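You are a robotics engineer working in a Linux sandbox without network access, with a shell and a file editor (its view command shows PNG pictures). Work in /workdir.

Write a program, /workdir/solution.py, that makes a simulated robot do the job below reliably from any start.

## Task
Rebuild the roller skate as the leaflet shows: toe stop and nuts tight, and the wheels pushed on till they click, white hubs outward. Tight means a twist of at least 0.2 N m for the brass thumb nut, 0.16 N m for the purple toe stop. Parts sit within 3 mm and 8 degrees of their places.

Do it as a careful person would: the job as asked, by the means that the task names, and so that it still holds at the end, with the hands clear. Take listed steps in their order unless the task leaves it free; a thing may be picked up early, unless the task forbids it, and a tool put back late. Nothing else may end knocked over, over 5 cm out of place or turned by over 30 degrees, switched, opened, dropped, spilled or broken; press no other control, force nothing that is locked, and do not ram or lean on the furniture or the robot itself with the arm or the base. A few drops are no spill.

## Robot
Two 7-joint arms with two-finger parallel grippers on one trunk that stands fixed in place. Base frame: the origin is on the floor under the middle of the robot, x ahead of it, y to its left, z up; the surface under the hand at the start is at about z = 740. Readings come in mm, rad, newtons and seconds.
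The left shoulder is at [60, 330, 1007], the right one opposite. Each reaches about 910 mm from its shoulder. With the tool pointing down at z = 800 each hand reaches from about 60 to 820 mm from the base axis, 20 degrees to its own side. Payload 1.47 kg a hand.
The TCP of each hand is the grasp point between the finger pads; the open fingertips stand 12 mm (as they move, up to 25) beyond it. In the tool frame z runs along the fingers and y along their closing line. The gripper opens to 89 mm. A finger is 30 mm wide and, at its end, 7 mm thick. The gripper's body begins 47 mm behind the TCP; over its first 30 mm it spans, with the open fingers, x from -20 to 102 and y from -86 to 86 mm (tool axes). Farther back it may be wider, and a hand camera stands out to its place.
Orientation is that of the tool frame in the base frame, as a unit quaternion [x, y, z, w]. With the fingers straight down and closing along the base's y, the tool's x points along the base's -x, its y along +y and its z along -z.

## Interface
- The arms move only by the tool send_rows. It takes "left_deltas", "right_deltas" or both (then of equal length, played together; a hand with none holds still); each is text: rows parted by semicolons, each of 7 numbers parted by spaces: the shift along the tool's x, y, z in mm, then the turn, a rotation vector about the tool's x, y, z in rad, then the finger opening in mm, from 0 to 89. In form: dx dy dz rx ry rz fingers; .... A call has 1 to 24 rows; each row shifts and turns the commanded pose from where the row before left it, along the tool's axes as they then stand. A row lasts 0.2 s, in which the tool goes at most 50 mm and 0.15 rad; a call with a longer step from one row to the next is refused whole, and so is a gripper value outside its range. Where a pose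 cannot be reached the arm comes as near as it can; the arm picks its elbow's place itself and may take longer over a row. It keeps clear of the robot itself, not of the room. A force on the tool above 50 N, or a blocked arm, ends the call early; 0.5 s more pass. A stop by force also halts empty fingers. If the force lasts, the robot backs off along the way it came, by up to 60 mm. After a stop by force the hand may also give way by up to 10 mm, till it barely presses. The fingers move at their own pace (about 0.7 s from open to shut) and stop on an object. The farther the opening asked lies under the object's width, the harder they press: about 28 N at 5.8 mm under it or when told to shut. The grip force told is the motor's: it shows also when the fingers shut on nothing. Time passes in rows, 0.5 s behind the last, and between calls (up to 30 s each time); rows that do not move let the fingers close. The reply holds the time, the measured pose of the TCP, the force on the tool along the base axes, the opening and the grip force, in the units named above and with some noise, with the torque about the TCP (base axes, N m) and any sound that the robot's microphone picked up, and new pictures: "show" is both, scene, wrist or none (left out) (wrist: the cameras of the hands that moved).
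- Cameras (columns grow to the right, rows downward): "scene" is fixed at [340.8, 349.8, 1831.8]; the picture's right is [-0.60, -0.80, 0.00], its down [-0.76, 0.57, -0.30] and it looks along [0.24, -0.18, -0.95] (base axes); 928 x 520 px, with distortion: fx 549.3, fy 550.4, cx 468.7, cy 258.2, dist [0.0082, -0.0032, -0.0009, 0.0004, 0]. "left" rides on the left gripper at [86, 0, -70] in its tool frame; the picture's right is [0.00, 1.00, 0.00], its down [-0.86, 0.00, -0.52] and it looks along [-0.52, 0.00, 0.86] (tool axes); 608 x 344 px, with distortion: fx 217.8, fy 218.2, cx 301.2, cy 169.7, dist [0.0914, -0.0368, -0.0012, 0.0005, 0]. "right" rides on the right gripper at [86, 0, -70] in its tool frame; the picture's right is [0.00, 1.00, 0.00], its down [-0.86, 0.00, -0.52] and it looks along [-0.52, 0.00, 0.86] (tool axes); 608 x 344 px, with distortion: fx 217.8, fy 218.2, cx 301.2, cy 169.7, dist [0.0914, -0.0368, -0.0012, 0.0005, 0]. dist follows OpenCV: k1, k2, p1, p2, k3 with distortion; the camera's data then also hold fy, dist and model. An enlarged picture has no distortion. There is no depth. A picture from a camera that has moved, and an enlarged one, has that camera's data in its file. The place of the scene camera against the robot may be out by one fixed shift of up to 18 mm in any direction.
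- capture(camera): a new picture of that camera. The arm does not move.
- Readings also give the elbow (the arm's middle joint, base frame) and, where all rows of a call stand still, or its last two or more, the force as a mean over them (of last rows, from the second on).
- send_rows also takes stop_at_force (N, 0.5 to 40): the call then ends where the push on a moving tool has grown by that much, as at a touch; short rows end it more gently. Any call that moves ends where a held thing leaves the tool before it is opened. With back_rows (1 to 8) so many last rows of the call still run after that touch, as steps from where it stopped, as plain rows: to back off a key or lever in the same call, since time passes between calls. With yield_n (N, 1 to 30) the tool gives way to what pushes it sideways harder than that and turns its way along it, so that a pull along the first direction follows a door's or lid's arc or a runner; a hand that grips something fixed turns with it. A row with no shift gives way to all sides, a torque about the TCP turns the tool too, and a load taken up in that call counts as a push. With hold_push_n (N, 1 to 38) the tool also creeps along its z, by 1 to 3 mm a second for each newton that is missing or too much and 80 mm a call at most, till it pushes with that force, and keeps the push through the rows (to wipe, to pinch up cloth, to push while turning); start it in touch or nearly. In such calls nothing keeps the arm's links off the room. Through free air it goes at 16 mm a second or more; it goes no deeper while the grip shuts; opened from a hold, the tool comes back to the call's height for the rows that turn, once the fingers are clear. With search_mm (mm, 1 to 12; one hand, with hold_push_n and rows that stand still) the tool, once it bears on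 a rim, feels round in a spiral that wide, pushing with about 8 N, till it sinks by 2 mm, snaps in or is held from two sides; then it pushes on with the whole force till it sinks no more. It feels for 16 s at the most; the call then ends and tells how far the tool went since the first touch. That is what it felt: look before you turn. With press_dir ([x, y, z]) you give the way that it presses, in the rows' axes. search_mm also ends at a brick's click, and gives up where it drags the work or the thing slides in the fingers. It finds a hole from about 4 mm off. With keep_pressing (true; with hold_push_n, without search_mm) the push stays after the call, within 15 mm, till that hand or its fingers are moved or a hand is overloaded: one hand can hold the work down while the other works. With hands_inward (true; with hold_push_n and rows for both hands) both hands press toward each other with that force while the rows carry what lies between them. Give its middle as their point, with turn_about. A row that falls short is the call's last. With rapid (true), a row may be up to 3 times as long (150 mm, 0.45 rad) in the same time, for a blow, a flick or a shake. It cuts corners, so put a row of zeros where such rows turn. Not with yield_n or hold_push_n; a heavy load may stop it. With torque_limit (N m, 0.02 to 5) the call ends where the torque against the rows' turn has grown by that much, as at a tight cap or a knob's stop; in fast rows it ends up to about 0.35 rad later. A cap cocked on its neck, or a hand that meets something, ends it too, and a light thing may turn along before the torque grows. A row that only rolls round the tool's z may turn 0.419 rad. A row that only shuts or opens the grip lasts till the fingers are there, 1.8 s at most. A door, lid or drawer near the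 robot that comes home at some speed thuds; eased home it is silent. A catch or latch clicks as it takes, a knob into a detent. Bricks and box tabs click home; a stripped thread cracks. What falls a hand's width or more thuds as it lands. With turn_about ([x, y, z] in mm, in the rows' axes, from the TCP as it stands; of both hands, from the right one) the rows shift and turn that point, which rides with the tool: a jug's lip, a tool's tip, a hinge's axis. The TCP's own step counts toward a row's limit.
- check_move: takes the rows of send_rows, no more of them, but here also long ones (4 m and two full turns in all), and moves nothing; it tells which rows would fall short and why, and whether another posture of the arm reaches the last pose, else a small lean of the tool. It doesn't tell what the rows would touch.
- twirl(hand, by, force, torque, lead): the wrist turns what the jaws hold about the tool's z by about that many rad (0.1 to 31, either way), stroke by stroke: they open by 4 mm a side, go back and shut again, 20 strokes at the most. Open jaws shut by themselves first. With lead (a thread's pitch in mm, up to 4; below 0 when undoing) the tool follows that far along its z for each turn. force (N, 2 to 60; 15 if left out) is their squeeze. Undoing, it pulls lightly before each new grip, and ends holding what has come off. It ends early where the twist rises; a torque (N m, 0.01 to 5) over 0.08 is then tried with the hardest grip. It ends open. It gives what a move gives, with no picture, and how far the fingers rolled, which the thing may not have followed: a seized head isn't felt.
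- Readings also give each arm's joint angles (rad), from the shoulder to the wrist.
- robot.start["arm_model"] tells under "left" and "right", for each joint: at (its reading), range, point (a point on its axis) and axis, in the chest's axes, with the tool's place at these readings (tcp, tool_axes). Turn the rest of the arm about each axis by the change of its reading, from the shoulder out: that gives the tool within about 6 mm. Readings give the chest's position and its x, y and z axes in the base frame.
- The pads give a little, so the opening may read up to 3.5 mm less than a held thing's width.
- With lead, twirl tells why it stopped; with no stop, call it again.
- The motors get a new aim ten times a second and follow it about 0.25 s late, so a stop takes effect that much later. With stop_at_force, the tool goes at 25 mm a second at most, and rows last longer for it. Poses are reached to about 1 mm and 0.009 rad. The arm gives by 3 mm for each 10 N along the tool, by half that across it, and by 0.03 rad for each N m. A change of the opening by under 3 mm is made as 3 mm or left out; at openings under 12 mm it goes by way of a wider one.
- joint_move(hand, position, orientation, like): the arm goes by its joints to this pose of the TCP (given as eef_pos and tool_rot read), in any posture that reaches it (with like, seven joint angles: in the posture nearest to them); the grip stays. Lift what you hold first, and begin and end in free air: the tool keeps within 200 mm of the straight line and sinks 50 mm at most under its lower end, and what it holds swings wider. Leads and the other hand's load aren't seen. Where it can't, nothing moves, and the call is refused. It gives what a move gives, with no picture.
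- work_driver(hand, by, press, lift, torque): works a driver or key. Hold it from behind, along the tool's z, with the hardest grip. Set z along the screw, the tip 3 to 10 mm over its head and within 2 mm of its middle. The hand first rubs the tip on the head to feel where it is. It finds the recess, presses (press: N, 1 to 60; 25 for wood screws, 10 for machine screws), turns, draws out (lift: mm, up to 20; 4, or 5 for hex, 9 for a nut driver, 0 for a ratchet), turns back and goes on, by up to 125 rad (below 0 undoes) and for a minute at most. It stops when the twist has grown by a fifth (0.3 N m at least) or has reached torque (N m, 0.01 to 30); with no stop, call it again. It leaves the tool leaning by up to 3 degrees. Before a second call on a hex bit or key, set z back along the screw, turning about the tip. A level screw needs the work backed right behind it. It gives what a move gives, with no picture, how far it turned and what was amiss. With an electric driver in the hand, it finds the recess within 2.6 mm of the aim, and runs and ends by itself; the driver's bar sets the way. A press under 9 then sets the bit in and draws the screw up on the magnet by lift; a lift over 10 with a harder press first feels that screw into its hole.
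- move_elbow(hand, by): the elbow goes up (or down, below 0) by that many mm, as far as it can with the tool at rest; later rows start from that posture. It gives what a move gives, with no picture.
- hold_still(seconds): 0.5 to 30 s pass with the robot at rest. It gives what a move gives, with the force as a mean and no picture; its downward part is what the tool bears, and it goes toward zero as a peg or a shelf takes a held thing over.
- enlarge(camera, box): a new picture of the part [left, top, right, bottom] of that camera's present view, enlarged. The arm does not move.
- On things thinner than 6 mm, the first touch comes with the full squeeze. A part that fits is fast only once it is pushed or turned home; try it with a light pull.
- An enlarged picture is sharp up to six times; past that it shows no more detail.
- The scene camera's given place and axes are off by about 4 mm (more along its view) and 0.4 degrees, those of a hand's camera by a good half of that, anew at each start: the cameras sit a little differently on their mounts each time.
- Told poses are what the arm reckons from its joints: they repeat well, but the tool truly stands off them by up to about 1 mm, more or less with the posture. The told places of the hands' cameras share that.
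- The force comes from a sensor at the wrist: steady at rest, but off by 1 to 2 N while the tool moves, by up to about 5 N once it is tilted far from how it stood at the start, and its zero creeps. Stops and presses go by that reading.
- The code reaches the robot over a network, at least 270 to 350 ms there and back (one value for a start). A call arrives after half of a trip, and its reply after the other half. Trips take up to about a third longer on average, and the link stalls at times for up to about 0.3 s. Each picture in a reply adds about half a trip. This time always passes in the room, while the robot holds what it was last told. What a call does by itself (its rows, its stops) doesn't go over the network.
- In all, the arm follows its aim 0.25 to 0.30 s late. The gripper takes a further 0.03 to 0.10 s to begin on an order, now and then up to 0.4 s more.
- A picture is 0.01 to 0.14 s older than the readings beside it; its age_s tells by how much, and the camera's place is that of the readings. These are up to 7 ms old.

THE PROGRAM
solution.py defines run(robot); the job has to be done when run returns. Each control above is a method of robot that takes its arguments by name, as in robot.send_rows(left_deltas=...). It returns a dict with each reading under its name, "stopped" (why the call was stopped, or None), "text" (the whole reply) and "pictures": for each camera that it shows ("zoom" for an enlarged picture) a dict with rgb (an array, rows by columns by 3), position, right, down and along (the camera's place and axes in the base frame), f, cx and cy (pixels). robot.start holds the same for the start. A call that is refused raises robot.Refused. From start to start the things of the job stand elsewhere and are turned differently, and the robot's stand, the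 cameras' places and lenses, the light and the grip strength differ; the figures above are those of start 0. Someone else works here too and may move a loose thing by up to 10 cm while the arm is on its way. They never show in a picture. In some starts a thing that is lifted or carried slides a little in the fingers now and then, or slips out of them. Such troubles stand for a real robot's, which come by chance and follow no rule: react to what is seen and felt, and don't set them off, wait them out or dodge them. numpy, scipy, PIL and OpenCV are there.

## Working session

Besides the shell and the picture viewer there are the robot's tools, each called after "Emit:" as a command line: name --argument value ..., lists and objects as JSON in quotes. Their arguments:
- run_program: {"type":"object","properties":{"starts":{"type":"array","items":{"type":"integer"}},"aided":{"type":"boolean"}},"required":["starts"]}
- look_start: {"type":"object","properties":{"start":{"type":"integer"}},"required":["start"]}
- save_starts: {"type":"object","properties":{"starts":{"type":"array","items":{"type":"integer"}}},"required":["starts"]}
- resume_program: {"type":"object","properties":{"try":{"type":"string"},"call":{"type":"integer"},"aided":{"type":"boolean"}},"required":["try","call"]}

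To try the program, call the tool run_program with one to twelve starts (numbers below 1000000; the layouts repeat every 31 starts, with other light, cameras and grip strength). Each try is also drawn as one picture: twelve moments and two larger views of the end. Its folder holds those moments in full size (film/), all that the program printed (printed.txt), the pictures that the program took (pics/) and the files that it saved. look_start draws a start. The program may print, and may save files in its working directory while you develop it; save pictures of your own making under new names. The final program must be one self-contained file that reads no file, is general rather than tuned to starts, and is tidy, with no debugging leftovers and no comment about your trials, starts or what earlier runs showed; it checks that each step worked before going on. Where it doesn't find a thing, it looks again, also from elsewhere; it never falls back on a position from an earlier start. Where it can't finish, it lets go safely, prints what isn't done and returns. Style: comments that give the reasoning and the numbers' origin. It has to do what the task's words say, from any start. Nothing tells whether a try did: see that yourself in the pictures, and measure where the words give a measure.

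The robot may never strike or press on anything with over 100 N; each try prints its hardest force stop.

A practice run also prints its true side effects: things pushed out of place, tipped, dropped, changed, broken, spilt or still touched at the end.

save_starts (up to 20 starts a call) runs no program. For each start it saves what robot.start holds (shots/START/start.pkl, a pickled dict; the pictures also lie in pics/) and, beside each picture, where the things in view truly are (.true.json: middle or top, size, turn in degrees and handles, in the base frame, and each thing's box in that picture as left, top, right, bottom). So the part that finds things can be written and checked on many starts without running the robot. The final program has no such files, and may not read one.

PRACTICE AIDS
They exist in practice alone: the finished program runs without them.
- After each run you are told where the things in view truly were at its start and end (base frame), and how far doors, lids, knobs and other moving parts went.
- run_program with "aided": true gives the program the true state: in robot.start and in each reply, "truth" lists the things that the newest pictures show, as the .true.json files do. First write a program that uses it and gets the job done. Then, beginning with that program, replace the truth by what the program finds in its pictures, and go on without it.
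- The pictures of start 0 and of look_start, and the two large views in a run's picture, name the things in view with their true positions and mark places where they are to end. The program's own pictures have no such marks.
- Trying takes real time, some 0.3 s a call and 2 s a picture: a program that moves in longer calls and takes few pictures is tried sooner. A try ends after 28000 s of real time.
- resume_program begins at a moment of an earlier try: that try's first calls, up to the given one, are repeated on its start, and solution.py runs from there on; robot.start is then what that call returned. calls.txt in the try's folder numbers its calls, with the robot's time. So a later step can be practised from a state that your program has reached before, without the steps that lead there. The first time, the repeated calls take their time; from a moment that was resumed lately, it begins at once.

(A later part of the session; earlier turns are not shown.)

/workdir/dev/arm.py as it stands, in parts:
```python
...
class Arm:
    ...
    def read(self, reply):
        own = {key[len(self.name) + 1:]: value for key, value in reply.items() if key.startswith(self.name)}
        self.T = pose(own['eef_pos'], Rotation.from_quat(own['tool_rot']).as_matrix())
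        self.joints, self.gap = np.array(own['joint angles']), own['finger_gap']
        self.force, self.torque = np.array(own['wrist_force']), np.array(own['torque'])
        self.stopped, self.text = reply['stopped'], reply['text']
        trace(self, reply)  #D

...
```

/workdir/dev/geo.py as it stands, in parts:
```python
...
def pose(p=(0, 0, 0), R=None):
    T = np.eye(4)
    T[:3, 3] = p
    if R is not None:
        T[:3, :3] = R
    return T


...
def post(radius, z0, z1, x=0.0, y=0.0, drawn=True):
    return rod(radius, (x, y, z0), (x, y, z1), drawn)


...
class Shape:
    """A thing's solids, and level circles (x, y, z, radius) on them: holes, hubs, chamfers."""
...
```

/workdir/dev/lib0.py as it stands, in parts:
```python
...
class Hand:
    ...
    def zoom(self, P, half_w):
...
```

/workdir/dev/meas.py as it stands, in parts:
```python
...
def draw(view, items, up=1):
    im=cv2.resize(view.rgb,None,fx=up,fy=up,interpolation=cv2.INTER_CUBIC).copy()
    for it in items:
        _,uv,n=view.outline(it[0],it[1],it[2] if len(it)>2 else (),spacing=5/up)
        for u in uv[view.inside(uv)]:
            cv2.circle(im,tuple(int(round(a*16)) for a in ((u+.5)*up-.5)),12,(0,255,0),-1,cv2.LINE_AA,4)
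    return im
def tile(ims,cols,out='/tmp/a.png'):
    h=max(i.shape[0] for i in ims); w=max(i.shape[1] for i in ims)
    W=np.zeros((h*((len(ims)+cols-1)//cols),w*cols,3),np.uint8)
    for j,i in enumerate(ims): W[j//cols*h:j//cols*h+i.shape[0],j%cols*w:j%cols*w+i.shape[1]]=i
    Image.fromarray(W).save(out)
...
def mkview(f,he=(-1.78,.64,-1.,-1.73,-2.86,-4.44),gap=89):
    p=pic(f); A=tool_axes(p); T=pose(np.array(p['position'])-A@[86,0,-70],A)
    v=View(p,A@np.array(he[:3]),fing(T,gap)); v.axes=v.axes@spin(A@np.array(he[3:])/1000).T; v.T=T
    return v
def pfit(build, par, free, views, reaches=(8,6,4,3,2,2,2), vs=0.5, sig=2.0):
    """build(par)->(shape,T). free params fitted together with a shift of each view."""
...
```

Emit:
run_program --starts '[0]' --aided true

```text
start 0: the program ran to its end; ended at 38 s after 37 calls; force stops 0; side effects: none; picture: runs/010_start0/film.png
truly, at the start (base frame, mm): steel washer middle [690.0, 341.0, 760.0], turned -88.0 degrees; orange cushion middle [688.0, 396.0, 756.0], turned -88.0 degrees; blue cushion middle [686.0, 451.0, 755.0], turned -88.0 degrees; steel washer middle [684.0, 506.0, 760.0], turned -88.0 degrees; skate truck middle [580.0, 515.0, 773.0], turned 2.0 degrees; steel washer middle [753.0, -40.0, 760.0], turned -90.0 degrees; orange cushion middle [753.0, -95.0, 756.0], turned -90.0 degrees; blue cushion middle [753.0, -150.0, 755.0], turned -90.0 degrees; steel washer middle [754.0, -205.0, 760.0], turned -90.0 degrees; skate truck middle [650.0, -219.0, 773.0], turned 0.0 degrees; pink wheel middle [585.0, 334.0, 780.0], turned -65.0 degrees; pink wheel middle [583.0, 402.0, 780.0], turned -65.0 degrees; brass thumb nut middle [682.0, 564.0, 755.0], turned -88.0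 degrees; pink wheel middle [648.0, -38.0, 780.0], turned -112.0 degrees; pink wheel middle [648.0, -106.0, 780.0], turned -112.0 degrees; brass thumb nut middle [754.0, -263.0, 755.0], turned -90.0 degrees
truly, at the end (base frame, mm): steel washer middle [690.0, 341.0, 760.0], turned -88.0 degrees; orange cushion middle [688.0, 396.0, 756.0], turned -88.0 degrees; blue cushion middle [686.0, 451.0, 755.0], turned -88.0 degrees; steel washer middle [684.0, 506.0, 760.0], turned -88.0 degrees; skate truck middle [580.0, 515.0, 773.0], turned 2.0 degrees; steel washer middle [753.0, -40.0, 760.0], turned -90.0 degrees; orange cushion middle [753.0, -95.0, 756.0], turned -90.0 degrees; blue cushion middle [753.0, -150.0, 755.0], turned -90.0 degrees; steel washer middle [754.0, -205.0, 760.0], turned -90.0 degrees; skate truck middle [650.0, -219.0, 773.0], turned 0.0 degrees; pink wheel middle [585.0, 334.0, 780.0], turned -65.0 degrees; pink wheel middle [583.0, 402.0, 780.0], turned -65.0 degrees; brass thumb nut middle [682.0, 564.0, 755.0], turned -88.0 degrees; pink wheel middle [648.0, -38.0, 780.0], turned -112.0 degrees; pink wheel middle [648.0, -106.0, 780.0], turned -112.0 degrees; brass thumb nut middle [754.0, -263.0, 755.0], turned -90.0 degrees
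(0, 0, -30) told [-0.29  0.1  -0.25] [-0.4 -4.2  0.8] cam [-0.78 -0.24 -0.18] [ 2.8 -2.8 -1.3]
(-24, 0, 0) told [-0.1  -0.29  0.7 ] [-0.4 -4.2  0.8] cam [-0.12 -0.48 -0.02] [ 2.3 -2.6 -1.2]
(0, 0, -5) told [-0.1  -0.19 -0.33] [ 0.2 -4.3 -1. ] cam [-0.43 -0.51 -0.65] [ 2.9 -2.4 -1.4]
(0, 0, -5) told [ 0.    0.01 -0.36] [ 0.5 -2.5 -1.1] cam [-0.04 -0.35 -0.48] [ 2.6 -2.3 -1.5]
(0, 0, -5) told [ 0.3  -0.29 -0.19] [ 0.2 -4.3 -1. ] cam [-0.04 -0.22 -0.61] [ 2.9 -2.4 -1. ]
(0, 0, 0) told [ 0.3  -0.19 -0.29] [-0.4 -4.2  0.8] cam [-0.03 -0.23 -0.51] [ 2.9 -2.5 -0.9]
(0.4, 0, 0) told [-0.07 -0.18 -0.33] [-0.4 -4.2  0.8] cam [-0.4  -0.21 -0.55] [ 2.9 -2.5 -1. ]
(0.4, 0, 0) told [-0.44 -0.17 -0.37] [-0.4 -4.2  0.8] cam [-0.77 -0.2  -0.59] [ 2.9 -2.5 -1. ]
(0.4, 0, 0) told [-0.41 -0.56 -0.41] [-0.4 -4.2  0.8] cam [-0.35 -0.89 -0.33] [ 2.9 -2.4 -1.2]
(0.4, 0, 0) told [ 0.41  0.35 -0.46] [-0.4 -4.2  0.8] cam [-0.11 -0.08 -0.67] [ 2.9 -2.5 -1. ]
(0, 0.4, 0) told [ 0.43 -0.07 -0.47] [-0.4 -4.2  0.8] cam [-0.09 -0.51 -0.68] [ 2.9 -2.6 -1. ]
(0, 0.4, 0) told [ 0.45 -0.5  -0.48] [-0.4 -4.2  0.8] cam [-0.07 -0.93 -0.7 ] [ 2.9 -2.6 -1. ]
(0, 0.4, 0) told [ 0.06  0.48 -0.29] [-0.4 -4.2  0.8] cam [-0.28  0.03 -0.51] [ 2.7 -2.3 -1.1]
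(0, 0.4, 0) told [ 0.18  0.05 -0.3 ] [-0.4 -4.2  0.8] cam [-0.17 -0.4  -0.62] [ 2.7 -2.3 -1.1]
(0, 0, -5) told [ 0.48  0.05 -0.54] [-0.4 -4.2  0.8] cam [ 0.1  -0.29 -0.56] [ 2.7 -2.9 -1.3]
(0, 0, 0) told [ 0.38  0.05 -0.34] [-0.4 -4.2  0.8] cam [ 0.1  -0.29 -0.56] [ 2.7 -2.9 -1.3]
(0, 30, 0) told [-0.23  0.01  0.29] [ 0.2 -4.3 -1. ] cam [-0.35 -0.21  0.07] [ 2.9 -2.5 -1.3]
(0, 0, -5) told [-0.13 -0.19  0.05] [-0.4 -4.2  0.8] cam [-0.25 -0.49  0.14] [ 3.1 -2.5 -1. ]
```

```bash
cd /workdir; cat > dev/t5.py <<'E'
exec(open('/workdir/dev/meas.py').read()); exec(open('/workdir/dev/models.py').read())
import glob
vs=[mkview('/workdir/runs/006_start0/pics/030_zoom.png'),mkview('/workdir/runs/006_start0/pics/032_zoom.png')]
fs=sorted(glob.glob('/workdir/runs/008_start0/pics/*zoom.png')); print(fs)
vs.append(mkview(fs[3],gap=60))
def build(p): return Shape([post(p['R'],p['zb'],p['z1']),post(p['r'],20,p['z2'],drawn=False)],[(0,0,p['z2'],p['r'])]),pose((p['x'],p['y'],740))
p=pfit(build,dict(R=19,zb=5,z1=27.5,z2=31,r=16,x=528,y=-20),['R','zb','z1','z2','r','x','y'],vs,reaches=(14,10,8,6,4,3,2,2))
tile([draw(v,[build(p)]) for v in vs],3)
E
python3 dev/t5.py; python3 - <<'E'
import json,glob,numpy as np
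for i in range(20):
    L={}
    for f in glob.glob(f'/workdir/shots/{i}/pics/*.true.json'):
        for t in json.load(open(f))['things']: L[(t['name'],tuple(t['centre']))]=t
    print(i,[ (k[0][:5],k[1][:2]) for k in L if k[0] in('brass thumb nut','skate truck','purple toe stop')], [t['size'] for k,t in L.items() if 'toe' in k[0]])
E
```

```text
['/workdir/runs/008_start0/pics/005_zoom.png', '/workdir/runs/008_start0/pics/007_zoom.png', '/workdir/runs/008_start0/pics/008_zoom.png', '/workdir/runs/008_start0/pics/012_zoom.png', '/workdir/runs/008_start0/pics/020_zoom.png', '/workdir/runs/008_start0/pics/031_zoom.png', '/workdir/runs/008_start0/pics/039_zoom.png']
R=19.01(±0.08) zb=10.12(±0.71) z1=26.16(±0.65) z2=29.26(±0.64) r=16.01(±0.07) x=527.20(±0.29) y=-20.53(±0.29)
view shifts [[-0.01, -0.11, 0.02], [-0.06, 0.25, -0.02], [0.12, -0.11, -0.13]] support 0.8190688093036192
0 [('skate', (580.0, 515.0)), ('skate', (650.0, -219.0)), ('brass', (682.0, 564.0)), ('brass', (754.0, -263.0))] []
1 [('skate', (605.0, 404.0)), ('skate', (588.0, -233.0)), ('brass', (718.0, 416.0)), ('brass', (687.0, -288.0))] []
2 [('skate', (615.0, 535.0)), ('skate', (684.0, -331.0)), ('brass', (716.0, 587.0)), ('brass', (794.0, -356.0))] []
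3 [('skate', (599.0, 516.0)), ('skate', (688.0, -343.0)), ('brass', (701.0, 565.0)), ('brass', (801.0, -348.0))] []
4 [('skate', (569.0, 404.0)), ('skate', (585.0, -270.0)), ('brass', (661.0, 471.0)), ('brass', (688.0, -318.0))] []
5 [('skate', (617.0, 555.0)), ('skate', (673.0, -209.0)), ('brass', (728.0, 579.0)), ('brass', (779.0, -248.0))] []
6 [('skate', (628.0, 499.0)), ('skate', (615.0, -335.0)), ('brass', (733.0, 543.0)), ('brass', (723.0, -367.0))] []
7 [('skate', (605.0, 531.0)), ('skate', (620.0, -283.0)), ('brass', (707.0, 580.0)), ('brass', (733.0, -291.0))] []
8 [('skate', (533.0, 440.0)), ('skate', (634.0, -170.0)), ('brass', (639.0, 479.0)), ('brass', (735.0, -220.0))] []
9 [('skate', (533.0, 512.0)), ('skate', (610.0, -268.0)), ('brass', (630.0, 571.0)), ('brass', (703.0, -332.0))] []
10 [('skate', (608.0, 475.0)), ('skate', (669.0, -305.0)), ('brass', (719.0, 496.0)), ('brass', (779.0, -332.0))] []
11 [('skate', (603.0, 415.0)), ('skate', (590.0, -292.0)), ('brass', (709.0, 453.0)), ('brass', (694.0, -336.0))] []
12 [('skate', (571.0, 379.0)), ('skate', (683.0, -226.0)), ('brass', (681.0, 405.0)), ('brass', (784.0, -277.0))] []
13 [('skate', (607.0, 450.0)), ('skate', (661.0, -199.0)), ('brass', (714.0, 486.0)), ('brass', (769.0, -234.0))] []
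14 [('skate', (584.0, 422.0)), ('skate', (658.0, -241.0)), ('brass', (683.0, 476.0)), ('brass', (768.0, -268.0))] []
15 [('skate', (610.0, 399.0)), ('skate', (577.0, -283.0)), ('brass', (720.0, 423.0)), ('brass', (655.0, -365.0))] []
16 [('skate', (629.0, 493.0)), ('skate', (693.0, -279.0)), ('brass', (736.0, 531.0)), ('brass', (806.0, -291.0))] []
17 [('skate', (561.0, 474.0)), ('skate', (580.0, -255.0)), ('brass', (665.0, 518.0)), ('brass', (691.0, -278.0))] []
18 [('skate', (561.0, 443.0)), ('skate', (604.0, -295.0)), ('brass', (657.0, 503.0)), ('brass', (705.0, -344.0))] []
19 [('skate', (714.0, -71.0)), ('skate', (229.0, -629.0)), ('brass', (819.0, -113.0)), ('brass', (303.0, -714.0))] []
```

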